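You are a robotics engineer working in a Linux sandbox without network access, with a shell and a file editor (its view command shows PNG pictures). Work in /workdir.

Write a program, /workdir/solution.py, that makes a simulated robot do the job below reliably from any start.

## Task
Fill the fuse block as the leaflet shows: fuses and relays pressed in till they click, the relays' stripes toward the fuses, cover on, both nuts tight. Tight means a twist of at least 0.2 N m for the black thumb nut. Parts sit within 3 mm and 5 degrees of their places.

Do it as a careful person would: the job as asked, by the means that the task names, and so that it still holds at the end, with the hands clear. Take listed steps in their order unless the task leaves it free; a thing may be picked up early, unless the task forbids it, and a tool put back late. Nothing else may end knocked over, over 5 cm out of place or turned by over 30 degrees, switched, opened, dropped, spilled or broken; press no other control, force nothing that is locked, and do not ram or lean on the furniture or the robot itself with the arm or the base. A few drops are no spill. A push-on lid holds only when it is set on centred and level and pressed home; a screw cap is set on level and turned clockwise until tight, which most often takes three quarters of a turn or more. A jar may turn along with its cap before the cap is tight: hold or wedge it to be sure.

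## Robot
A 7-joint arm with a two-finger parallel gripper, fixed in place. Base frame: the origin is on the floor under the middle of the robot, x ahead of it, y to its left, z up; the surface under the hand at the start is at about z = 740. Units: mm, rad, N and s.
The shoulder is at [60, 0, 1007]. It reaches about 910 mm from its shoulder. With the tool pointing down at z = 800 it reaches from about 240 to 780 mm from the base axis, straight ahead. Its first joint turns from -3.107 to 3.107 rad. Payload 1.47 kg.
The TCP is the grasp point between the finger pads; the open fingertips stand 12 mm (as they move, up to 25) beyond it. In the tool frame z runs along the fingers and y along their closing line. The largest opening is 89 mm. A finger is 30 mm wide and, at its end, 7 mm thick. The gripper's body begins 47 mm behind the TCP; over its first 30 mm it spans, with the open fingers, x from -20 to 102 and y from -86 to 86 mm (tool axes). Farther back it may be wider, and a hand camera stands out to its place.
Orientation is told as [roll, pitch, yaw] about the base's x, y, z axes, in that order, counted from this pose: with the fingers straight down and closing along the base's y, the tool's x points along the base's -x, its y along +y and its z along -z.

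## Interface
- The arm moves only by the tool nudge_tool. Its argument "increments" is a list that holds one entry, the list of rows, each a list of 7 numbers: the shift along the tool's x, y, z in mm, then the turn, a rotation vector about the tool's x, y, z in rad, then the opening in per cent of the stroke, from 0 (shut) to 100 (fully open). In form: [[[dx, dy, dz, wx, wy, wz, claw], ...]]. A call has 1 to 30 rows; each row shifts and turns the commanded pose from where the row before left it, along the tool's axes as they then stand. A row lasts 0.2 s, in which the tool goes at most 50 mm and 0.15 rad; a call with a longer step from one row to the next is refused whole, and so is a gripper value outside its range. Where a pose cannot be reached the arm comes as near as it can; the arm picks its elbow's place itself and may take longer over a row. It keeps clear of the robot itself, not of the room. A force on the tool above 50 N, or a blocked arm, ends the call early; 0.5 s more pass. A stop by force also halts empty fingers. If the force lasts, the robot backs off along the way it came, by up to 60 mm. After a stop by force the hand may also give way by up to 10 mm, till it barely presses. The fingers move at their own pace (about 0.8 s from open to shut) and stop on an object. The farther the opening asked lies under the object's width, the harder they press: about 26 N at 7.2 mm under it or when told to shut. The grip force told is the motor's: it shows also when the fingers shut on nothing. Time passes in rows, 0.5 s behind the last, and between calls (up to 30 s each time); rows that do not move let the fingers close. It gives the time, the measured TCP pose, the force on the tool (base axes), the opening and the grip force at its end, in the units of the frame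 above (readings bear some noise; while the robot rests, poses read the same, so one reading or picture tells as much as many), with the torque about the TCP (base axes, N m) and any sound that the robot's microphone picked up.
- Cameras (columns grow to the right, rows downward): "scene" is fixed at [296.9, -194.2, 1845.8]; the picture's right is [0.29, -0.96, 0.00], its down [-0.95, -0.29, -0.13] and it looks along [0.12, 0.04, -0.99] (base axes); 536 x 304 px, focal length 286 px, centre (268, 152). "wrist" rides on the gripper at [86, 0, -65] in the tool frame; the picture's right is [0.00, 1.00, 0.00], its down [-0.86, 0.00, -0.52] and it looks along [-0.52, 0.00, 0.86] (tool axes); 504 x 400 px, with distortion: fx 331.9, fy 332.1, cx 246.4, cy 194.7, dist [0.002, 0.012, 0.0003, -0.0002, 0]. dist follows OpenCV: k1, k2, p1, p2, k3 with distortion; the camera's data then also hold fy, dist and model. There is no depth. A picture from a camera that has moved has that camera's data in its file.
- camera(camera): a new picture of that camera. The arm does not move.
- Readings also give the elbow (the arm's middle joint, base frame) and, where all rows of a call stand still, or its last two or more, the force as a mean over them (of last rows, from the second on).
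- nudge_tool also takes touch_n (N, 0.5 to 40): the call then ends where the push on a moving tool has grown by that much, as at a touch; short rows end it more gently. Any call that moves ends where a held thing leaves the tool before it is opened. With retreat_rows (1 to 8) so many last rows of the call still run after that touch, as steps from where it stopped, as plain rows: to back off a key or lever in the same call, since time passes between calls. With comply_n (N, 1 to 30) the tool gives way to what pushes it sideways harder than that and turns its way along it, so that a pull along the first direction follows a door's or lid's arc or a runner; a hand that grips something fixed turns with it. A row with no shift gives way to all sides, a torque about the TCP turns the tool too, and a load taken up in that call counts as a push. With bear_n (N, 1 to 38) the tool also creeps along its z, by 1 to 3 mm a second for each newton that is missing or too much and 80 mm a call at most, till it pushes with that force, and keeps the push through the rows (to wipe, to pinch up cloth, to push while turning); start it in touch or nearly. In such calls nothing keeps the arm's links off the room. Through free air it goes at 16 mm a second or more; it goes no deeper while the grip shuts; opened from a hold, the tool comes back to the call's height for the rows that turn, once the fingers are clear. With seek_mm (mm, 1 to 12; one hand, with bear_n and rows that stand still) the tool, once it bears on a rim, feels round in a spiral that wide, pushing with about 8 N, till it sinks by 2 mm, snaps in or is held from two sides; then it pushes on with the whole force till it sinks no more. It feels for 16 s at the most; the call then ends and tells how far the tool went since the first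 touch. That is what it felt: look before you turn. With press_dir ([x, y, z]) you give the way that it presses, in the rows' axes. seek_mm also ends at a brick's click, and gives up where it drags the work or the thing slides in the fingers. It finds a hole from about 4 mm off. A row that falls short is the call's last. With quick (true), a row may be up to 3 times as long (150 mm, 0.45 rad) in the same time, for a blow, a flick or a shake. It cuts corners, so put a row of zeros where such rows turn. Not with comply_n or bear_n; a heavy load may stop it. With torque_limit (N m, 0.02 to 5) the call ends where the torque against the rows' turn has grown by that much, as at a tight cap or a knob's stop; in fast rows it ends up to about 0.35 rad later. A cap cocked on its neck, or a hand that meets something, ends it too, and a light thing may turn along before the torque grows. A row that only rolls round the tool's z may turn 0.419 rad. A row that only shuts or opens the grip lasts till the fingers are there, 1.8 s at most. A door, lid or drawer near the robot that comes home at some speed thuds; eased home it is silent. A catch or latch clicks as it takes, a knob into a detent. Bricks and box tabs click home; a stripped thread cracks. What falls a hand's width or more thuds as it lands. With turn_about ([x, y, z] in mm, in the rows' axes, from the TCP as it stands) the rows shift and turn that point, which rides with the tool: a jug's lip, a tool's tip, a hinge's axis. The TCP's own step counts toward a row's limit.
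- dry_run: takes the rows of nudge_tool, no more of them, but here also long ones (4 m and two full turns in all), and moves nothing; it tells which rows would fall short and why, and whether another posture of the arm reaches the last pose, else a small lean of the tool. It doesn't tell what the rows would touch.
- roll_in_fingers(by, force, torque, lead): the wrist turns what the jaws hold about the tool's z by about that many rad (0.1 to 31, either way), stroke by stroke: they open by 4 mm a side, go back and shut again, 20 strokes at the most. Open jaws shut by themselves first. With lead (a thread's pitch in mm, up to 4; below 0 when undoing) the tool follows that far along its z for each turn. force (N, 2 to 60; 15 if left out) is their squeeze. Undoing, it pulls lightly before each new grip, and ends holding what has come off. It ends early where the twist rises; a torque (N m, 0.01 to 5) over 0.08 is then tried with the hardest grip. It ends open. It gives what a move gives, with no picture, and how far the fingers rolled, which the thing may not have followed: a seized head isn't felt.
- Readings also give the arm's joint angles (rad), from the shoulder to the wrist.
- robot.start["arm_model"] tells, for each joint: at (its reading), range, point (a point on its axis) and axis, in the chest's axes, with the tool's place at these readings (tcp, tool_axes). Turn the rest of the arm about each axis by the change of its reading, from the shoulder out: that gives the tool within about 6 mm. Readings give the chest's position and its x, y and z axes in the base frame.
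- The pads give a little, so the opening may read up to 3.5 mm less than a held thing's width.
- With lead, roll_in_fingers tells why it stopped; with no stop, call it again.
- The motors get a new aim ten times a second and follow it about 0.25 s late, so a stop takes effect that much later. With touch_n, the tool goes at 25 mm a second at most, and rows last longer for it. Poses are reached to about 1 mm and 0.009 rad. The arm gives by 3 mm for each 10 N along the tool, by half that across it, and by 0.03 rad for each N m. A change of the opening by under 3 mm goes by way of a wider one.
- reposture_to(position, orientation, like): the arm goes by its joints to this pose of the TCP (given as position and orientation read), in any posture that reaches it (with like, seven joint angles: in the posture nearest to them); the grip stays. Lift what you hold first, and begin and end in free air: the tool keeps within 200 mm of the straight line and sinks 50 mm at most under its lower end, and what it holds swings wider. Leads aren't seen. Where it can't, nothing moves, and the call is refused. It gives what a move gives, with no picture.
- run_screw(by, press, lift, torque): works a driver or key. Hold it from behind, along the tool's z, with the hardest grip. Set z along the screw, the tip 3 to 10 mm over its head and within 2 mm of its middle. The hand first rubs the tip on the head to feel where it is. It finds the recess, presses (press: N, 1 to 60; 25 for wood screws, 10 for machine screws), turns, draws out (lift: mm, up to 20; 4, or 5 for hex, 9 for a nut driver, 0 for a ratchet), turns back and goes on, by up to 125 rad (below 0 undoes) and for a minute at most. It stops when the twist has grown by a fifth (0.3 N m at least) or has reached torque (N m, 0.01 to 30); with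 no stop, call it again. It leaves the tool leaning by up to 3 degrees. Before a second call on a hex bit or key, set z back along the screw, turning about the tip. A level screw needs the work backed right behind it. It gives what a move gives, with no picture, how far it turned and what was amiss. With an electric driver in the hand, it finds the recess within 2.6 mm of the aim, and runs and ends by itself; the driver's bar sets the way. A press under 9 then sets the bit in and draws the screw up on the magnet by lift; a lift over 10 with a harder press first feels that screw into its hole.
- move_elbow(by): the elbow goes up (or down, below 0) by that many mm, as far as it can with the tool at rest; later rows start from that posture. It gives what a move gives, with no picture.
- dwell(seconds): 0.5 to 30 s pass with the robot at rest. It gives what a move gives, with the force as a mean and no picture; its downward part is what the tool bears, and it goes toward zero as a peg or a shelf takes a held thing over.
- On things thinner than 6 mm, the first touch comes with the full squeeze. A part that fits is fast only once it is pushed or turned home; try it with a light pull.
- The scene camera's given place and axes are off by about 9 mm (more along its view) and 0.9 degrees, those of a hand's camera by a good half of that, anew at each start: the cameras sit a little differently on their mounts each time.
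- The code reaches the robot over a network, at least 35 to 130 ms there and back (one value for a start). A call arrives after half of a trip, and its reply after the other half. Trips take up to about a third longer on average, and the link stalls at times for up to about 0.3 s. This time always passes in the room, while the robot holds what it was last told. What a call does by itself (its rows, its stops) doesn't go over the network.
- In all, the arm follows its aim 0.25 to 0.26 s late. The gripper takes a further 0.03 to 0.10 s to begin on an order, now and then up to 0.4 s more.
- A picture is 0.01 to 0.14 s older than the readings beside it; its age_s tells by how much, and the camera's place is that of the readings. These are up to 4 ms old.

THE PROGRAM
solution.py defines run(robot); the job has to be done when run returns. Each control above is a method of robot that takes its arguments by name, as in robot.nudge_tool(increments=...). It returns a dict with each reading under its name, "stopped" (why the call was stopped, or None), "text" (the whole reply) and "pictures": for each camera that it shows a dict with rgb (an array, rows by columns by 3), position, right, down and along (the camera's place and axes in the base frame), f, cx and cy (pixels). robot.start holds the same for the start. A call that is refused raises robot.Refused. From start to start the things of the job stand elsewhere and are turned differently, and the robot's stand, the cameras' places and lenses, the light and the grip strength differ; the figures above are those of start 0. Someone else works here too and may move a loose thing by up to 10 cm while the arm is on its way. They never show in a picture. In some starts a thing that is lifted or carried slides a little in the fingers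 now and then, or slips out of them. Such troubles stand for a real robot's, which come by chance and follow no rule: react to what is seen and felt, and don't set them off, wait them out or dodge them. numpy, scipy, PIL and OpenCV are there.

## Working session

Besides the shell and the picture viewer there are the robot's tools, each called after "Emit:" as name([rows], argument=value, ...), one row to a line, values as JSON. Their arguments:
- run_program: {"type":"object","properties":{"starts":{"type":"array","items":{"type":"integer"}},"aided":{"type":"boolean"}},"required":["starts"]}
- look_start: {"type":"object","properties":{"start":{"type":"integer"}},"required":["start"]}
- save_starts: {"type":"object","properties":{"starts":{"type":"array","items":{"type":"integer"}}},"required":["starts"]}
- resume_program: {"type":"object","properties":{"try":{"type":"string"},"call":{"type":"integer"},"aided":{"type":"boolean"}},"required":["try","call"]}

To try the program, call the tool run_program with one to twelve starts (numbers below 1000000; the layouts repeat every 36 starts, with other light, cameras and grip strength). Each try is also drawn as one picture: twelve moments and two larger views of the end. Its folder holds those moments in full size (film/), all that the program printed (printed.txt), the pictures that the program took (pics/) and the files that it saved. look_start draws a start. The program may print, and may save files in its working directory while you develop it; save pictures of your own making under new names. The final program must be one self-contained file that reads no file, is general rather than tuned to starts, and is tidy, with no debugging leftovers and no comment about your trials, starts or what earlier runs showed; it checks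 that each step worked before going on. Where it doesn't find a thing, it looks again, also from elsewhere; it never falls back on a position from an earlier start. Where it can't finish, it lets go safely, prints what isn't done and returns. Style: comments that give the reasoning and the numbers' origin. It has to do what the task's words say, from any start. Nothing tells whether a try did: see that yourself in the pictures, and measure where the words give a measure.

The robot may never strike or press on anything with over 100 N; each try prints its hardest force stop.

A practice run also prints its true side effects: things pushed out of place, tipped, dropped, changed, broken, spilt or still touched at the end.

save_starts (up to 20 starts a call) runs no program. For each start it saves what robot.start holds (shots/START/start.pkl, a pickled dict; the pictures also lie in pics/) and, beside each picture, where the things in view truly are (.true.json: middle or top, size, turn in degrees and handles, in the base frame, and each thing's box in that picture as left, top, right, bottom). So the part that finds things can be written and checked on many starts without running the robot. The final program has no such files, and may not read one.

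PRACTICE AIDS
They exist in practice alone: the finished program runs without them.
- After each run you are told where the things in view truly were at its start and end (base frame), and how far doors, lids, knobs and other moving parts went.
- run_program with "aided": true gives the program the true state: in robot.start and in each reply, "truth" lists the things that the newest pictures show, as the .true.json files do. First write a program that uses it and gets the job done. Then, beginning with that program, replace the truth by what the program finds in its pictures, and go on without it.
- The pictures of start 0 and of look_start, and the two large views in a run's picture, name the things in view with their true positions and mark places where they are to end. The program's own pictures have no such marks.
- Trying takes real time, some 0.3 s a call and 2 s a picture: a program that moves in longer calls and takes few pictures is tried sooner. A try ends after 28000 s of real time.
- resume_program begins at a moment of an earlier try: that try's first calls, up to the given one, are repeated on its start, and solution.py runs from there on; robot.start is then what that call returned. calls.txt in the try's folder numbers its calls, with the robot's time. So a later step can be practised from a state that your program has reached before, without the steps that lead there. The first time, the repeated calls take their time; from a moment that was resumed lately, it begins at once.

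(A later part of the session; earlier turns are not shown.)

View /workdir/tmp/a.png

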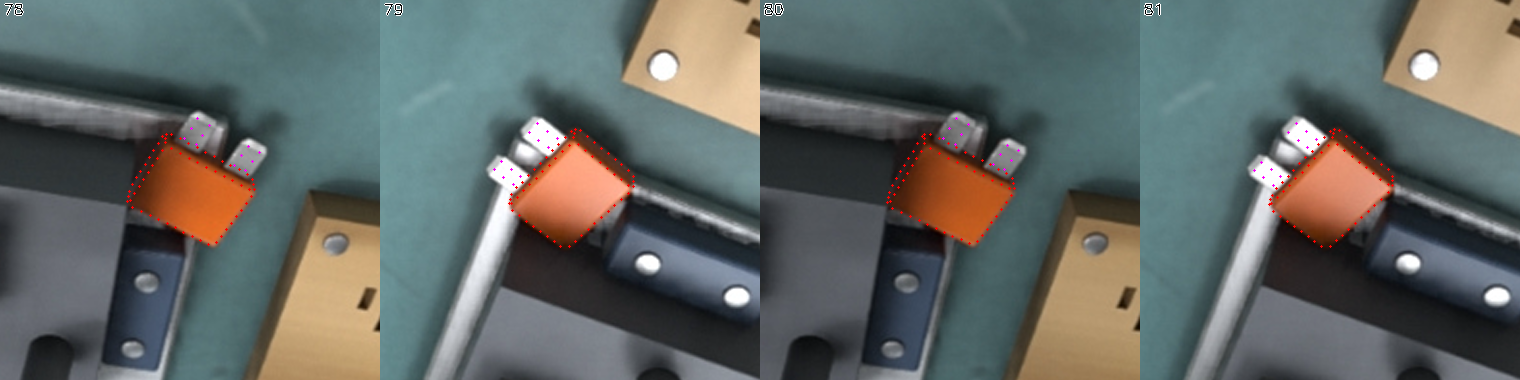

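```bash
cd /workdir && wc -l src/*.py && cat src/70_plan.py
```

```text
   184 src/10_base.py
   205 src/20_hand.py
   140 src/30_shapes.py
   163 src/40_see.py
   118 src/50_fix.py
    89 src/52_paint.py
   263 src/54_find.py
   155 src/60_move.py
   271 src/70_plan.py
   220 src/75_work.py
   177 src/80_job.py
  1985 total
# ---------------------------------------------------------------- planning a move

PLAY = 3.5  # mm between each finger and a thing before it is taken
RELEASE = 2.5  # and after it is let go: a 7 mm finger has 11 mm between two fuses


@functools.cache
def swept_hand(width, opening):
    """Points on all that the hand fills while it shuts from an opening onto a width,
    with 0.8 mm to spare at the fingers and 5 at the body, whose size is less certain."""
    g, tip = opening / 2, max(tip_length(width), tip_length(opening))
    blades = Boxes.spanning(*[(-15, 15, s * (width / 2 + 1.6), s * (g + 7), tip - 43, tip) for s in (1, -1)])
    backs = finger_boxes(opening)[[1, 2, 4, 5]]
    return np.concatenate([blades.grown(0.8).skin(3.6), backs.grown(0.8).skin(7), body_boxes(opening).grown(5).skin(15)])


def contacts(shape, pose, across):
    """The two patches of a thing that pads closing along `across` come to bear on."""
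    skin = pose(shape.skin)
    along = skin @ across
    return skin[along < along.min() + 0.7], skin[along > along.max() - 0.7]


class Grips:
    """The ways to take a thing with the fingers closing along `across`. A `firm` grip is on two
    faces of its body; one on corners or legs leaves in doubt how it sits in the fingers."""

    LEANS = np.radians([0, 12, 25, 38, 45, 52, 58])

    def __init__(self, thing, across, firm, play, ground, planner):
        self.thing, self.across, self.firm, self.ground = thing, across, firm, ground
        self.pose = thing.pose @ flat(0, 0, 0, bearing(across @ thing.pose.R)) if thing.shape.turned else thing.pose
        self.sides = contacts(thing.shape, self.pose, across)
        self.middle = (self.sides[0].mean(0) + self.sides[1].mean(0)) / 2
        self.width = (self.sides[1] @ across).max() - (self.sides[0] @ across).min()
        self.opening = self.width + 2 * play
        self.hand = swept_hand(round(self.width), round(self.opening))
        self.hand_after = swept_hand(round(self.width), round(self.width + 2 * RELEASE))
        self.up = unit(EZ - across[2] * across)
        down = max(np.r_[self.pose.R.T, -self.pose.R.T], key=lambda v: -v @ self.up)
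        down, sideways = unit(down - (down @ across) * across), np.cross(across, self.up)
        rows = []
        for lean, flip, side in itertools.product(np.r_[self.LEANS, -self.LEANS[1:]], (1, -1),
                                                  (0, -6, 6) if thing.shape.turned else range(-18, 19, 3 + 3 * firm)):
            y, z = flip * across, rot(lean * across) @ down
            # The fingertips start 6 mm past the thing's middle; what is in their way lifts them.
            rows.append((Pose(self.middle + side * sideways + (6 - tip_length(self.width)) * z,
                              np.transpose([np.cross(y, z), y, z])),
                         abs(side) / 30 + 0.3 * abs(lean) + 0.3 * (abs(lean) > 0.95) + (play < PLAY)))
        p, R = stacked([row[0] for row in rows])
        p, cost = self.lifted(p, R), np.array([row[1] for row in rows])
        some = self.area(p, R) > 5
        q, awkward = planner.reach(p[some], R[some])
        self.p, self.R, self.q, self.cost = (a[np.isfinite(awkward)] for a in (p[some], R[some], q, cost[some] + awkward))

    def lifted(self, p, R):
        for _ in range(1 if self.up[2] > 0.999 else 3):
            p = p + np.outer(self.ground.rise(self.hand, p, R), self.up) / self.up[2]
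        return p

    def area(self, p, R):
        """About how many mm² the worse pad bears on."""
        def under_pad(points):
            x, _, z = np.moveaxis((points - p[:, None]) @ R, -1, 0)
            return ((np.abs(x) < 15) & (z < tip_length(self.width)) & (z > tip_length(self.width) - 35)).sum(1)

        return np.minimum(*map(under_pad, self.sides))

    def toward(self, goal, ground, least, lean):
        """The better grips that also leave room for the hand, leaning `lean` at most, with the thing at a goal."""
        carry = goal @ self.pose.inv()
        rows = np.flatnonzero((carry.R @ self.R)[:, 2, 2] < -np.cos(lean))
        p, R = self.p[rows], self.R[rows]
        p = self.lifted(p + np.outer(ground.rise(self.hand_after, carry(p), carry.R @ R), carry.R[2]), R)
        area = self.area(p, R)
        cost = np.where(area < least, np.inf, self.cost[rows] + 60 / (area + 8))
        best = [k for k in np.argsort(cost)[:6] if np.isfinite(cost[k])]
        free = ground.rise(self.hand_after, carry(p[best]), carry.R @ R[best]) < 0.4
        return [Move(self, Pose(p[k], R[k]), self.q[rows[k]], goal, cost[k]) for k, ok in zip(best, free) if ok]


class Move:
    """One pick and place. held: the thing's pose in the tool frame; goal: where it is to go."""

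    def __init__(self, grips, tool, posture, goal, cost):
        self.grips, self.tool, self.posture, self.goal, self.cost = grips, tool, posture, goal, cost
        self.thing, self.held = grips.thing, tool.inv() @ grips.pose
        self.purpose = self.end_posture = None

    @property
    def end(self):
        return self.goal @ self.held.inv()


# A push with the shut fingers: they come down at `tool`, behind the thing, and go `length` along `way`.
Shove = collections.namedtuple("Shove", "thing tool posture way length")


class Planner:
    """A part goes into its place only when it is held from above. One that lies on its side is first
    stood up: taken with the hand leaning one way and set down with it leaning the other, a relay on
    its pins, a fuse in the holder. Where it lies badly for that, it is first moved to a bare spot,
    and where it cannot be gripped at all, it is pushed into the open."""

    def __init__(self, pilot, bench):
        self.pilot, self.bench, self.kin = pilot, bench, pilot.kin
        self.failed = []  # tool poses at which something went wrong
        self.shoved = []  # and those from which a push has been tried

    def reach(self, p, R):
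        """Postures for tool poses, and their awkwardness. The arm must also reach them from above."""
        if not len(p):
            return np.zeros((0, 7)), np.zeros(0)
        q, awkward = self.kin.solve([Pose(*pose) for pose in zip(p, R)])
        _, miss = self.kin.refine([Pose(*pose) for pose in zip(p + self.pilot.LIFTS[3] * EZ, R)], q)
        return q, np.where(self.pilot.links_clear(q) & (miss < 0.7), awkward, np.inf)

    def failures(self, pose):
        return sum(np.linalg.norm(tool.p - pose.p) < 12 and tool.angle_to(pose) < 0.3 for tool in self.failed + self.shoved)

    def ground(self, point, without, extra=Boxes()):
        return Relief(self.bench.obstacles(without) + extra, self.bench.table, point, 300, 0.8)

    def grips(self, thing, rough, moved=None):
        """moved: the real thing, if `thing` is only where it will be."""
        shape, R = thing.shape, thing.pose.R
        ground = self.ground(thing.pose.p, moved or thing, thing.boxes[1:] if shape is COVER else Boxes())
        if shape.turned:
            ways = [(R @ heading(angle + bearing(R[2])), True) for angle in np.radians(np.arange(0, 180, 22.5))]
        else:
            ways = [(R[:, k], k < 2) for k in ([1] if shape is COVER else range(2 + rough))]
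        ways = [(across, firm) for across, firm in ways if abs(across[2]) < 0.6]
        if rough and shape in (FUSE, RELAY):
            for across in map(heading, np.radians(np.arange(0, 180, 7.5))):
                # Two corners hold if the line between them is well inside the cone of friction.
                near, far = contacts(shape, thing.pose, across)
                if unit(far.mean(0) - near.mean(0)) @ across > 0.975 and np.abs(across @ R).max() < 0.97:
                    ways.append((across, False))
        found = [Grips(thing, *way, play, ground, self) for way in ways for play in (PLAY, 1.6)]
        return [grips for grips in found if len(grips.p)]

    def choose(self, purpose, grips, goals, least, moved=None):
        """The best of the moves to any of the goals, or None."""
        moves, grounds = [], {}
        for goal, way in itertools.product(goals, grips):
            place = tuple(goal.p[:2].round())
            if place not in grounds:
                grounds[place] = self.ground(goal.p, moved or way.thing)
            lean = 1.05 if purpose != "place" else 0.25 if way.thing.shape is FUSE else 0.05
            moves += way.toward(goal, grounds[place], least, lean)
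        for move, q, awkward in zip(moves, *self.reach(*stacked([move.end for move in moves]))):
            move.purpose, move.end_posture = purpose, q
            move.cost += awkward + 1.5 * (self.failures(move.tool) + self.failures(move.end))
            if purpose == "slot":  # it has to be taken out again, best from straight above
                move.cost += max(self.bench.away(move.goal.p) - 640, 0) / 30
            if purpose == "place":
                move.cost += 50 * (1 + move.end.R[2, 2])
        return min((move for move in moves if np.isfinite(move.cost)), key=lambda move: move.cost, default=None)

    def spots(self, thing):
        """Bare places, roomy, in easy reach and near the thing; best first."""
        bench, cells = self.bench, self.bench.bare
        room = bench.obstacles(thing).distance(cells + 10 * EZ)
        cost = (np.maximum(90 - room, 0) / 25 + np.maximum(abs(bench.away(cells) - 490) - 60, 0) / 40
                + np.linalg.norm(cells - thing.pose.p, axis=1) / 400)
        cost[room < np.linalg.norm(thing.shape.corners[:, :2], axis=1).max() + 22] = np.inf
        for _ in range(12):
            if not np.isfinite(cost).any():
                return
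            spot = cells[cost.argmin()]
            cost[np.linalg.norm(cells - spot, axis=1) < 50] = np.inf
            yield spot

    def resting(self, shape, spot, R):
        return Pose(spot - EZ * (shape.corners @ R[2]).min(), R)

    def stand_up(self, thing, grips, moved=None):
        if thing.shape is FUSE:
            holder, others = self.bench.fixtures[HOLDER], self.bench.obstacles(moved or thing)
            # The blades go 9 of their 11.6 mm into the slots before the fingers let go.
            slots = [holder @ flat(x, y, FUSE.foot - 9, turn) for x, y in HOLDER_SLOTS for turn in (0, np.pi)]
            slots = [slot for slot in slots if others.distance(slot(FUSE.corners[1:8:2])).min() > 14]
            return self.choose("slot", grips, slots, 45, moved)
        for spot in self.spots(moved or thing):
            goals = [self.resting(thing.shape, spot, rot(turn * EZ)) for turn in np.arange(8) * np.pi / 4]
            if move := self.choose("table", grips, goals, 110, moved):
                return move

    def shift(self, thing):
        """A move to a bare spot from where the thing can be stood up, if it needs to be."""
        shape, grips = thing.shape, self.grips(thing, rough=True)
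        R = levelled(thing.pose.R)[0]
        if R[2, 2] < -0.5:  # from its head to its legs is too far for one move
            R = rot(np.pi / 2 * EX)
        for spot in self.spots(thing) if grips else ():
            # Legs that point away from the robot let the hand lean in from the near side.
            outward = bearing(spot - self.bench.shoulder) - bearing(-R[:, 2])
            for turn in (0, 0.6, -0.6, 1.2, -1.2, 1.8, -1.8, 3.1):
                goal = self.resting(shape, spot, rot((outward + turn) * EZ) @ R)
                move = self.choose("table", grips, [goal], 6)
                then = Thing(*thing.kind, goal)
                if move and (R[2, 2] > 0.5 or self.stand_up(then, self.grips(then, False, thing), thing)):
                    return move

    def shove(self, thing):
        """The push that takes a thing nearest to a bare spot and into easy reach, or None."""
        bench, hand, middle = self.bench, swept_hand(0, 0), thing.pose.p
        skin, others = thing.pose(thing.shape.skin[::7]), bench.obstacles(thing).near(middle, 200)
        ground, outward = self.ground(middle, thing), bearing(middle - bench.shoulder)
        angles = bearing(bench.fixtures[BLOCK].R[:, 0]) + np.arange(16) * np.pi / 8
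        leans = [(0, 0), (0.4, 0), (0.75, -0.5), (0.75, 0), (0.75, 0.5), (1.0, 0)]
        shoves, costs = [], []
        for way, length in itertools.product(map(heading, angles), (30, 60, 100)):
            track, beside = np.outer(np.arange(0, length + 1, 5), way), np.cross(EZ, way)
            room = others.distance(skin + track[:, None]).min(1)
            end = middle + track[-1]
            if room.min() < min(room[0], 0) - 1 or bench.away(end) > max(bench.away(middle) - 5, 700):
                continue
            cost = np.linalg.norm(bench.bare - end, axis=1).min() / 20 + length / 100 + max(bench.away(end) - 700, 0) / 30
            for (lean, side), spin in itertools.product(leans, angles[::2]):
                R = rot(lean * heading(outward + side - np.pi / 2)) @ rot(spin * EZ) @ TOOL_DOWN
                points = hand @ R.T
                lowest = points[:, 2].min()
                tips = points[points[:, 2] - lowest < skin[:, 2].max() - bench.table]
                back = ((middle - skin) @ way).max() + (tips @ way).max() + 2
                p = np.r_[middle[:2], bench.table + 0.7 - lowest] - back * way - (tips @ beside).mean() * beside
                rise = ground.rise(hand, p + track, np.tile(R, (len(track), 1, 1))).max()
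                if bench.table + rise < middle[2] - 1:  # the fingers bear on it below its middle
                    shoves.append(Shove(thing, Pose(p + rise * EZ, R), None, way, length))
                    costs.append(cost + lean + rise / 8 - np.ptp(tips @ beside) / 40 + 1.5 * self.failures(shoves[-1].tool))
        q, awkward = self.reach(*stacked([shove.tool for shove in shoves]))
        costs = costs + awkward + self.reach(*stacked([s.tool.shifted(s.length * s.way) for s in shoves]))[1] / 2
        if np.isfinite(costs).any():
            return shoves[costs.argmin()]._replace(posture=q[costs.argmin()])

    def plan(self, thing, places):
        """The next move on a thing's way to one of its places, or None."""
        grips = self.grips(thing, rough=False)
        move = self.choose("place", grips, places, 150) or self.stand_up(thing, grips)
        if not move or move.cost > 4:
            move = self.shift(thing) or move
        # A grip on a few mm² may slip; it is risked only where pushing has not helped.
        if not move or move.cost > 4.4 + 0.5 * sum(np.linalg.norm(tool.p - thing.pose.p) < 80 for tool in self.shoved):
            move = self.shove(thing) or move
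        return move

    def blocker(self, thing, places):
        """The loose neighbour that has to go before there is a move for a thing, or None."""
        things = self.bench.things
        neighbours = sorted((other for other in things if other is not thing and not other.fitted),
                            key=lambda other: other.boxes.distance(thing.pose.p))[:8]
        try:
            for count, other in enumerate(neighbours, 1):
                self.bench.things = [kept for kept in things if kept not in neighbours[:count]]
                if self.plan(thing, places):
                    return other
        finally:
            self.bench.things = things


def places_of(shape, number, block):
    """The poses that a thing may have at home. The heights were felt with the fingertips."""
    if shape is RELAY:
        return [block @ Pose((*RELAY_POCKETS[number], 6.1))]
    if shape is FUSE:
        return [block @ flat(*FUSE_POCKETS[number], 2.2, turn) for turn in (0, np.pi)]
    if shape is COVER:
        return [block @ flat(0, 0, 37, turn) for turn in (np.pi / 2, -np.pi / 2)]
    return [block @ flat(*STUDS[number], 38, turn) for turn in np.arange(8) * np.pi / 4]
```

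```bash
cd /workdir && cat tmp/rp.py && cat only.sh && cat build.sh && cat tmp/sub.py
```

```text
import sys; sys.path.insert(0,'/workdir'); sys.path.insert(0,'/workdir/tmp')
from pl2 import *
def at_plan(run,i):
    T=Tr(run); e=[e for e in T.E if e[0]=='plan'][i]; b=T.bench(e[1]); f=Fake(T.k%36,cdev); f.start=dict(T.start)
    th=min(b.things,key=lambda t:np.linalg.norm(t.pose.p-e[2][2]))
    return T,b,Planner(Pilot(Arm(f),b),b),th,e[1]['n']
#!/bin/bash
# only.sh STEPS [DROPS]
cd /workdir; sed "s/^ONLY=None/ONLY=$1/; s/^DROPS={}/DROPS=${2:-dict()}/" trace.py > tmp/trace_only.py; ./build.sh tmp/trace_only.py; python -c "import solution"
#!/bin/bash
# build.sh [extra files]: concatenates src into solution.py
cd /workdir; cat src/*.py > core.py; cat src/*.py "$@" > solution.py; cat src/*.py dev.py > cdev.py
def sub(f,a,b):
    f='/workdir/src/'+[n for n in __import__('os').listdir('/workdir/src') if n.startswith(str(f))][0] if isinstance(f,int) else f
    s=open(f).read(); assert s.count(a)==1,(f,a,s.count(a)); open(f,'w').write(s.replace(a,b))
```

```bash
cd /workdir && cat src/10_base.py src/20_hand.py src/30_shapes.py
```

```text
import collections
import contextlib
import functools
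import itertools

import cv2
import numpy as np
from scipy.ndimage import distance_transform_edt, gaussian_filter, maximum_filter
from scipy.optimize import least_squares
from scipy.spatial.transform import Rotation

# ---------------------------------------------------------------- geometry

EX, EY, EZ = np.eye(3)
TOOL_DOWN = np.diag([-1.0, 1.0, -1.0])  # the tool's axes at orientation [0, 0, 0]


def rot(vector):
    return Rotation.from_rotvec(np.asarray(vector, float)).as_matrix()


def rotvec(matrix):
    return Rotation.from_matrix(matrix).as_rotvec()


def unit(v):
    return v / np.maximum(np.linalg.norm(v, axis=-1, keepdims=True), 1e-9)


def heading(angle):
    return np.array([np.cos(angle), np.sin(angle), 0.0])


def bearing(v):
    return np.arctan2(v[1], v[0])


def turn_between(a, b):
    return rot(unit(np.cross(a, b)) * np.arccos(np.clip(a @ b, -1, 1)))


class Pose:
    """A place p and axes R; `a @ b` chains poses, `a(points)` carries points."""

    def __init__(self, p=(0, 0, 0), R=None):
        self.p = np.array(p, float)
        self.R = np.eye(3) if R is None else np.array(R, float)

    def __call__(self, points):
        return np.asarray(points, float) @ self.R.T + self.p

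    def __matmul__(self, other):
        return Pose(self(other.p), self.R @ other.R)

    def inv(self):
        return Pose(-self.p @ self.R, self.R.T)

    def shifted(self, by):
        return Pose(self.p + by, self.R)

    def nudged(self, step):
        """Shifted by step[:3] and turned about its own origin by step[3:] (outer axes)."""
        return Pose(self.p + step[:3], rot(step[3:]) @ self.R)

    def angle_to(self, other):
        return np.linalg.norm(rotvec(self.R.T @ other.R))


def flat(x, y, z, yaw):
    return Pose((x, y, z), rot(EZ * yaw))


class Boxes:
    """A set of boxes, each with its middle, half sizes and axes."""

    def __init__(self, middles=(), halves=(), axes=None):
        self.c = np.array(middles, float).reshape(-1, 3)
        self.h = np.array(halves, float).reshape(-1, 3)
        self.R = np.tile(np.eye(3), (len(self.c), 1, 1)) if axes is None else axes

    @staticmethod
    def spanning(*spans):
        """Boxes from rows of (x0, x1, y0, y1, z0, z1)."""
        s = np.array(spans, float).reshape(-1, 3, 2)
        return Boxes(s.mean(2), np.abs(s[..., 1] - s[..., 0]) / 2)

    def __add__(self, other):
        return Boxes(np.r_[self.c, other.c], np.r_[self.h, other.h], np.r_[self.R, other.R])

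    def __getitem__(self, which):
        return Boxes(self.c[which], self.h[which], self.R[which].reshape(-1, 3, 3))

    def __len__(self):
        return len(self.c)

    def at(self, pose):
        return Boxes(pose(self.c), self.h, pose.R @ self.R)

    def grown(self, by):
        return Boxes(self.c, np.maximum(self.h + by, 0.01), self.R)

    def near(self, point, reach):
        return self[self.distances(np.array([point]))[:, 0] < reach]

    def distances(self, points):
        """Signed distances, one row for each box."""
        d = np.abs((points[None] - self.c[:, None]) @ self.R) - self.h[:, None]
        return np.linalg.norm(np.maximum(d, 0), axis=2) + np.minimum(d.max(2), 0)

    def distance(self, points):
        """Signed distance of each point to the nearest box."""
        flat_points = points.reshape(-1, 3)
        best = np.full(len(flat_points), 1e3)
        for k in range(len(self)):
            best = np.minimum(best, self[[k]].distances(flat_points)[0])
        return best.reshape(points.shape[:-1])

    def passage(self, k, eye, rays):
        """At how many times its length each ray from the eye enters and leaves box k."""
        origin, rays = (eye - self.c[k]) @ self.R[k], rays @ self.R[k] + 1e-9
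        a, b = (-self.h[k] - origin) / rays, (self.h[k] - origin) / rays
        return np.minimum(a, b).max(-1), np.maximum(a, b).min(-1)

    def hide(self, points, eye):
        """Which points have a box between them and the eye."""
        hidden = np.zeros(points.shape[:-1], bool)
        for k in range(len(self)):
            enter, leave = self.passage(k, eye, points - eye)
            hidden |= (enter < leave) & (enter < 1) & (leave > 0)
        return hidden

    def corners(self):
        signs = np.array(list(itertools.product((-1, 1), repeat=3)))
        return self.c[:, None] + (signs * self.h[:, None]) @ self.R.transpose(0, 2, 1)

    def skin(self, spacing):
        """Points all over the boxes' faces."""
        out = [np.zeros((0, 3))]
        for c, h, R in zip(self.c, self.h, self.R):
            ticks = [np.linspace(-1, 1, int(np.ceil(2 * s / spacing)) + 1) for s in h]
            grid = np.stack(np.meshgrid(*ticks), -1).reshape(-1, 3)
            out.append(c + (grid[np.abs(grid).max(1) > 0.999] * h) @ R.T)
        return np.concatenate(out)


class Relief:
    """The height of the topmost box over each cell of a patch. What stays above
    it can also be lifted straight up, so one test covers a pose and the way to it."""

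    def __init__(self, boxes, floor, middle, reach, cell):
        self.low, self.cell = np.float32(middle[:2]) - np.float32(reach), cell
        size = int(2 * reach / cell) + 1
        self.z = np.full((size, size), floor, np.float32)
        spans = (boxes.corners()[..., :2] - self.low) / cell
        for c, h, R, span in zip(boxes.c, boxes.h, boxes.R, spans):
            i0, j0 = np.clip(np.floor(span.min(0)), 0, size).astype(int)
            i1, j1 = np.clip(np.ceil(span.max(0)) + 1, 0, size).astype(int)
            x, y = np.ogrid[i0:i1, j0:j1]
            x, y = x * cell + self.low[0] - c[0], y * cell + self.low[1] - c[1]
            enter, leave = -np.inf, np.inf
            for k in range(3):  # where the plumb line through a cell enters and leaves each slab
                offset, rise = x * R[0, k] + y * R[1, k], R[2, k] + 1e-9
                enter = np.maximum(enter, -offset / rise - h[k] / abs(rise))
                leave = np.minimum(leave, -offset / rise + h[k] / abs(rise))
            patch = self.z[i0:i1, j0:j1]
            patch[:] = np.maximum(patch, np.where(enter <= leave, leave + c[2], floor))

    def under(self, points):
        cells = np.clip(np.rint((points[..., :2] - self.low) / self.cell), 0, len(self.z) - 1).astype(np.int32)
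        return self.z[cells[..., 0], cells[..., 1]]

    def rise(self, points, p, R):
        """For each of many poses (p, R), how far it has to go up for all the points that it carries to be above."""
        carried = points.astype(np.float32) @ R.transpose(0, 2, 1).astype(np.float32) + p[:, None].astype(np.float32)
        return np.maximum((self.under(carried) - carried[..., 2]).max(1), 0)

    def clears(self, points, p, R):
        return self.rise(points, p, R) == 0


def stacked(poses):
    return np.array([a.p for a in poses]).reshape(-1, 3), np.array([a.R for a in poses]).reshape(-1, 3, 3)


# ---------------------------------------------------------------- the hand and the arm

STROKE = 89.0
CAMERA_ALONG = unit(np.array([-0.52, 0.0, 0.86]))
CAMERA = Pose((86, 0, -65), np.transpose([EY, np.cross(CAMERA_ALONG, EY), CAMERA_ALONG]))


def tip_length(gap):
    """How far the fingertips stand beyond the TCP: they swing on 55 mm links
    (the curve fits touches on the table at gaps of 0, 30, 50 and 89 mm)."""
    return np.sqrt(55.0 ** 2 - (gap / 2 - 8.7) ** 2) - 30.55


def finger_boxes(gap):
    """Both fingers in the tool frame: blade, rib on its back, link."""
    g, t = gap / 2, tip_length(gap)
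    spans = []
    for s in (1, -1):
        spans += [(-15, 15, s * g, s * (g + 7), t - 43, t),
                  (-9, 9, s * (g + 7), s * (g + 12), t - 43, t - 10),
                  (-17, 17, s * g, s * (g + 22), t - 60, t - 40)]
    return Boxes.spanning(*spans)


def body_boxes(gap):
    """The rest of the hand, as the scene camera shows it from the side and the front."""
    links = 62 + gap * 0.3
    body = Boxes.spanning((-16, 16, -links, links, -92, tip_length(gap) - 58),
                          (-27, 27, -55, 55, -80, -46),
                          (-39, 39, -53, 53, -160, -80),
                          (-61, -30, -18, 18, -124, -84),
                          (-46, 46, -56, 56, -200, -155))
    camera = Boxes([(97, 0, -86), (60, 0, -112)], [(15, 15, 14), (36, 7, 7)],
                   np.array([rot(EY * -0.545)] * 2))
    return body + camera


@functools.cache
def hand_points(gap, spacing):
    return (finger_boxes(gap) + body_boxes(gap)).skin(spacing)


class Kinematics:
    """The arm's chain from robot.start, for many postures at once."""

    def __init__(self, start):
        model = start["arm_model"]
        chest = Pose(start["chest position"], np.transpose(start["chest axes"]))
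        self.at = np.array(model["at"])
        self.low, self.high = np.transpose(model["range"])
        self.points = chest(model["point"])
        self.axes = unit(np.array(model["axis"]) @ chest.R.T)
        self.tool = chest @ Pose(model["tcp"], np.transpose(model["tool_axes"]))
        self.shoulder = self.points[0]

    def forward(self, q):
        """Tool places and axes, and the joints' places and axes."""
        R, t = np.tile(np.eye(3), (len(q), 1, 1)), np.zeros((len(q), 3))
        points, axes = [], []
        for j in range(7):
            points.append(R @ self.points[j] + t)
            axes.append(R @ self.axes[j])
            K = np.cross(np.eye(3), self.axes[j])
            a = (q[:, j] - self.at[j])[:, None, None]
            R = R @ (np.eye(3) + np.sin(a) * K + (1 - np.cos(a)) * (K @ K))
            t = points[-1] - R @ self.points[j]
        return R @ self.tool.p + t, R @ self.tool.R, np.stack(points, 1), np.stack(axes, 1)

    def refine(self, poses, q, rounds=12, righting=0):
        """Damped least squares from postures q; in the first rounds the spare freedom may right the elbow.
        Returns the postures and what they miss by (mm, with 300 mm to the radian)."""
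        p, R = stacked(poses)
        q = np.array(q, float)
        for k in range(rounds):
            tool_p, tool_R, points, axes = self.forward(q)
            miss = np.c_[(p - tool_p) / 300, rotvec(R @ tool_R.transpose(0, 2, 1))]
            Jt = np.concatenate([np.cross(axes, tool_p[:, None] - points) / 300, axes], 2)
            J = Jt.transpose(0, 2, 1)
            drift = np.zeros(q.shape + (1,))
            if k < righting:
                drift[:, 2, 0] = -0.3 * q[:, 2]
            step = drift + Jt @ np.linalg.solve(J @ Jt + 1e-3 * np.eye(6), miss[..., None] - J @ drift)
            step = step[..., 0] / np.maximum(1, np.abs(step).max(1) / 0.5)
            q = np.clip(q + step, self.low + 0.1, self.high - 0.1)
        return q, 300 * np.linalg.norm(miss, axis=1)

    def solve(self, poses):
        """For each pose a posture and its awkwardness (infinite if out of reach)."""
        seeds = []
        for pose in poses:
            swing = bearing(pose.p - 200 * pose.R[:, 2] - self.shoulder)
            roll = np.angle(np.exp(1j * (swing - bearing(pose.R[:, 0]))))
            seeds += [(swing, 0.3, 0, 1.6, 0, 1.2, np.clip(roll, -2.7, 2.7))]
            side = np.sign(pose.R[:, 2] @ heading(swing + np.pi / 2))
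            seeds += [(swing, 0.3, 0, 1.8, 1.2 * side, 0.9, np.clip(roll - side, -2.7, 2.7))]
        q, miss = self.refine([pose for pose in poses for _ in range(2)], seeds, 30, 22)
        cost = np.where(miss < 0.7, self.awkwardness(q), np.inf).reshape(-1, 2)
        best = cost.argmin(1)
        rows = np.arange(len(poses))
        return q.reshape(-1, 2, 7)[rows, best], cost[rows, best]

    def pose(self, q):
        p, R, _, _ = self.forward(q[None])
        return Pose(p[0], R[0])

    @staticmethod
    def awkwardness(q):
        """Grows near a joint's end, a stretched elbow (joint 4 at 0) or a straight
        wrist (joint 6 at 0): there the arm swings its elbow or falls short."""
        a = np.abs(q)
        return (0.1 * a[:, 6] + 0.1 * a[:, 4] + 0.5 * a[:, 2] + 3 * np.maximum(a[:, 6] - 2.5, 0)
                + 2 * np.maximum(a[:, 4] - 2.0, 0) + 2 * np.maximum(0.5 - q[:, 3], 0)
                + 2 * np.maximum(q[:, 3] - 2.7, 0) + 3 * np.maximum(0.45 - a[:, 5], 0) + 0.3 * (q[:, 5] < 0))

    def link_clearance(self, q, obstacles):
        """Room round the wrist, the forearm and the elbow, taken as balls."""
        tool_p, tool_R, joints, _ = self.forward(q)
        elbow, wrist, back = joints[:, 3], joints[:, 5], -tool_R[:, :, 2]
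        balls = [(tool_p + 225 * back, 52), (wrist, 72), (elbow, 75)]
        balls += [(wrist + f * (elbow - wrist), 62) for f in (0.25, 0.5, 0.75)]
        return np.min([obstacles.distance(c) - r for c, r in balls], 0)


class Trouble(Exception):
    """A step did not go as planned; the caller looks again and retries."""


class Arm:
    """Moves the tool by absolute poses and keeps the latest readings."""

    def __init__(self, robot):
        self.robot = robot
        self.kin = Kinematics(robot.start)
        self.opening = STROKE
        self.sounds = ""
        self.note(robot.start)
        self.aim = self.pose

    def note(self, reply):
        self.reply = reply
        self.pose = Pose(reply["position"],
                         Rotation.from_euler("xyz", reply["orientation"]).as_matrix() @ TOOL_DOWN)
        self.q = np.array(reply["joint angles"])
        self.gap = reply["finger_gap"]
        self.force = np.array(reply.get("mean force", reply["wrist_force"]))
        self.sounds += str(reply.get("heard") or "")
        self.cut_short = bool(reply["stopped"]) or "out of reach" in reply["text"]
        if "left the tool" in str(reply["stopped"]):
            self.aim = self.pose
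            raise Trouble("it slipped out of the fingers")

    def move(self, *poses, pace=40.0, rest=1, **options):
        """Straight lines through the poses at `pace` mm a row, then `rest` still rows.
        Tells whether the tool got there."""
        claw = float(np.clip(100 * self.opening / STROKE, 0, 100))
        rows = []
        for pose in poses:
            shift, turn = pose.p - self.aim.p, rotvec(self.aim.R.T @ pose.R)
            n = int(max(1, np.ceil(np.linalg.norm(shift) / pace), np.ceil(np.linalg.norm(turn) / 0.12)))
            rows += [[*(shift @ self.aim.R @ rot(turn * k / n) / n).tolist(), *(turn / n).tolist(), claw]
                     for k in range(n)]
            self.aim = pose
        rows += [[0.0] * 6 + [claw]] * rest
        for k in range(0, len(rows), 30):
            self.note(self.robot.nudge_tool(increments=[rows[k:k + 30]], **options))
            if self.cut_short:
                break
        if self.cut_short or "bear_n" in options:
            self.aim = self.pose
        return not self.cut_short

    def settle(self, pose, within=0.4, tries=6):
        """Goes to a pose in free air and works off the miss: the joints move in
        steps of about 1 mm at the tool, so each small correction lands anew."""
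        arrived = self.move(pose, pace=20)
        for _ in range(tries):
            miss = self.pose.p - pose.p
            if not arrived or np.linalg.norm(miss * (1, 1, 0.5)) < within:
                break
            turn = rotvec(self.pose.R @ pose.R.T)
            self.aim = pose.nudged(0.7 * np.r_[miss, turn * (np.linalg.norm(turn) > 0.006)])
            arrived = self.move(pose)
        return arrived

    def touch(self, direction, distance, force=3.0, pace=2.0):
        """Creeps along a direction till something pushes back; tells whether it did."""
        return not self.move(self.aim.shifted(distance * direction), pace=pace, rest=0, touch_n=force)

    def fingers(self, opening):
        self.opening = opening
        self.move(rest=2)

    def swing(self, q):
        """Goes to a posture by the joints."""
        pose = self.kin.pose(q)
        angles = Rotation.from_matrix(pose.R @ TOOL_DOWN).as_euler("xyz")
        try:
            self.note(self.robot.reposture_to(position=pose.p.tolist(), orientation=angles.tolist(), like=q.tolist()))
            self.aim = self.pose if self.cut_short else pose
        except self.robot.Refused:
            self.move(pose)
        if self.cut_short:
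            raise Trouble("the arm was held up on its way")


# ---------------------------------------------------------------- the things (sizes measured in rectified pictures)

def grid(xs, ys, zs):
    return np.stack(np.meshgrid(xs, ys, zs, indexing="ij"), -1).reshape(-1, 3).astype(float)


def circle(radius, centre, count):
    return np.array([centre + radius * heading(2 * np.pi * k / count) for k in range(count)])


class Shape:
    """A loose thing: a body about the origin, to grip it by, and `others`, the rest of it.
    marks: points that tell which way round it is, as (tone, points, weight).
    rings: circular edges about z, as (centre, radius, 1 or -1 for the way it faces, whether it is an outer rim)."""

    def __init__(self, name, half, rounding, others, marks=(), rings=()):
        self.name, self.half, self.rounding, self.marks, self.rings = name, np.array(half), rounding, marks, rings
        self.turned = rounding is None  # a cylinder about z
        self.body = Boxes([(0, 0, 0)], [half])
        self.boxes = self.body + others
        self.corners = self.boxes.corners().reshape(-1, 3)
        self.skin = (self.body if name == "cover" else self.boxes).skin(1.05)  # the cover is taken by its handle
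        self.foot = -self.corners[:, 2].min()  # from the body's middle down to what it stands on
        # Points just under the body's skin show its paint from every side.
        inner = self.half - 1.0
        self.core = (np.r_[circle(inner[0], inner[2] * EZ, 16), circle(inner[0], -inner[2] * EZ, 16)] if self.turned
                     else Boxes([(0, 0, 0)], [inner]).skin(0.9 * inner.max()))

    def outline(self, eye):
        """Points on the edges seen from `eye`, their tangents, outward directions and weights."""
        rows = [] if self.turned else box_outline(self.half, self.rounding, eye)
        for centre, radius, face, rim in self.rings:
            rows += [np.r_[centre + radius * out, np.cross(EZ, out), out, 1.0]
                     for out in circle(1, np.zeros(3), 12 + int(radius))
                     if face * (eye - centre)[2] > 0 or rim and out @ unit(eye - centre - radius * out) > 0.1]
        rows = np.array(rows).reshape(-1, 10)
        return rows[:, :3], rows[:, 3:6], rows[:, 6:9], rows[:, 9]


def box_outline(half, rounding, eye):
    """Rows for Shape.outline. An edge between two faces in view is fainter than the silhouette."""
    rows = []
    for axis, su, sv in itertools.product(range(3), (-1, 1), (-1, 1)):
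        tangent, nu, nv = np.roll(np.eye(3), -axis, 0) * [[1], [su], [sv]]
        core = (nu + nv) * (half - rounding)
        sight = unit((eye - core) * (1 - tangent))
        most, least = max(sight @ nu, sight @ nv), min(sight @ nu, sight @ nv)
        if most < 0 or 0 < least < 0.05:
            continue
        outward = np.cross(tangent, sight) if least <= 0 else unit(nu + nv)
        outward = outward * np.sign(outward @ (nu + nv))
        rows += [np.r_[core + rounding * outward + t * tangent, tangent, outward, 1.0 if least <= 0 else 0.5]
                 for t in np.linspace(-1, 1, int(half[axis] / 1.5) + 1) * (half[axis] - 1.8)]
    return rows


# Fuses and relays have their legs along -z; a relay's stripe lies toward -x.
FUSE = Shape("fuse", (14.55, 4.4, 11.0), 0.1,
             Boxes.spanning((4.1, 12.25, -0.5, 0.5, -22.6, -11), (-12.25, -4.1, -0.5, 0.5, -22.6, -11)),
             [("metal", grid((-10, -6.3, 6.3, 10), [0], (-20.5, -17, -13.5)), 0.4)])
RELAY = Shape("relay", (14, 14, 14.2), 0.9,
              Boxes.spanning((8.2, 9.8, -3.15, 3.15, -26.6, -14), (-11.2, -4.9, -0.8, 0.8, -26.6, -14),
                             (-3.15, 3.15, 7.6, 9.2, -26.6, -14), (-3.15, 3.15, -9.2, -7.6, -26.6, -14)),
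              [("metal", np.r_[grid((9, -8), [0], (-23.5, -20.5)), grid([0], (-8.4, 8.4), (-23.5, -20.5))], 0.25),
               ("orange", grid((-11.3, -9.1), (-9, -3, 3, 9), [14.3]), 0.5)])
NUT = Shape("nut", (12.8, 12.8, 5), None, Boxes.spanning((-7, 7, -7, 7, -10, -5)),
            rings=[(5 * EZ, 12.5, 1, True), (5 * EZ, 3.2, 1, False), (-5 * EZ, 12.6, -1, True),
                   (-10 * EZ, 7, -1, False), (-10 * EZ, 3.2, -1, False)])
EYELETS = np.array([(96, 0, -8.5), (-96, 0, -8.5)])
COVER = Shape("cover", (25, 7, 9), 1.0, Boxes.spanning((-110, 110, -52, 52, -37, -8.5)),
              [("brass", np.concatenate([circle(6, centre, 8) for centre in EYELETS]), 1.0)],
              [(centre, radius, 1, False) for centre in EYELETS for radius in (3.5, 8.5)])


class Thing:
    def __init__(self, shape, paint, pose):
        self.shape, self.paint, self.pose = shape, paint, pose
        self.kind = shape, paint
        self.fitted = False  # whether it is in its place on the block
        self.grade = 0.0  # the share of its edges that the pictures confirmed

    def __str__(self):
        return f"{self.paint} {self.shape.name}"

    @property
    def boxes(self):
        return self.shape.boxes.at(self.pose)


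class Fixture:
    """Something screwed to the bench, known by the dark openings in its top face.
    Its origin is the middle of that face, with x toward the relays' row."""

    def __init__(self, height, half, openings, boxes):
        self.height, self.half, self.boxes = height, half, boxes
        self.openings = np.array(openings, float)  # rows of x, y, width, length, darkness
        self.holes = Boxes([(x, y, 0) for x, y, *_ in openings], [(w / 2, l / 2, 1) for _, _, w, l, _ in openings])

    def template(self, cell):
        x, y = np.meshgrid(*[np.arange(-(h // cell), h // cell + 1) * cell for h in self.half], indexing="ij")
        template = np.zeros(x.shape)
        for cx, cy, width, length, darkness in self.openings:
            template -= (darkness * np.clip((width / 2 - abs(x - cx)) / cell + 0.5, 0, 1)
                         * np.clip((length / 2 - abs(y - cy)) / cell + 0.5, 0, 1))
        return gaussian_filter(template, 0.6)

    def rims(self):
        """Points on the openings' rims, their tangents and the directions into the openings."""
        out = []
        for cx, cy, width, length, _ in self.openings:
            for along, across, long, wide in ((EX, EY, width, length), (EY, EX, length, width)):
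                ticks = np.linspace(-1, 1, int(long / 6) + 1) * (long / 2 - 2) if long > 6 else [0]
                out += [np.r_[np.array([cx, cy, 0]) + t * along + s * wide / 2 * across, along, -s * across]
                        for t in ticks for s in (-1, 1)]
        return np.split(np.array(out), 3, axis=1)


# The leaflet: K1 to K4 and F1 to F8.
RELAY_PAINTS = ("black", "blue", "black", "white")
FUSE_PAINTS = ("green", "yellow", "red", "orange", "blue", "yellow", "orange", "green")
KIT = collections.Counter([(RELAY, paint) for paint in RELAY_PAINTS] + [(FUSE, paint) for paint in FUSE_PAINTS]
                          + [(COVER, "grey"), (NUT, "black"), (NUT, "black")])

RELAY_POCKETS = [(27.0, 63.0 - 42 * k) for k in range(4)]  # K1 to K4
FUSE_POCKETS = [(-27.0, 70.0 - 20 * k) for k in range(8)]  # F1 to F8
STUDS = [(0.0, 96.0), (0.0, -96.0)]
HOLDER_SLOTS = [(-32.35, 84.0 - 24 * k) for k in range(8)]

BLOCK = Fixture(42, (52, 110),
                [(x, y, 29, 29, 0.5) for x, y in RELAY_POCKETS] + [(x, y, 30, 9.8, 1) for x, y in FUSE_POCKETS],
                Boxes.spanning((-52, 52, -110, 110, -42, 0), (-62, 62, -134, 134, -42, -34),
                               (-25, 25, -130, 130, -42, -20.5), *[(-6, 6, y - 6, y + 6, 0, 25) for _, y in STUDS],
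                               *[(-3, 3, y - 3, y + 3, 0, 36) for _, y in STUDS]))
HOLDER = Fixture(16, (60, 105),
                 [(x + side, y, 10.6, 3.6, 1) for x, y in HOLDER_SLOTS for side in (-8.4, 8.4)]
                 + [(32.7 + x, 72.0 - 48 * k + y, *size, 1) for k in range(4) for x, y, size in
                    ((9, 0, (3.6, 8.9)), (-8, 0, (8.9, 3.6)), (0, 8.4, (8.9, 3.6)), (0, -8.4, (8.9, 3.6)))],
                 Boxes.spanning((-60, 60, -105, 105, -16, 0)))
```

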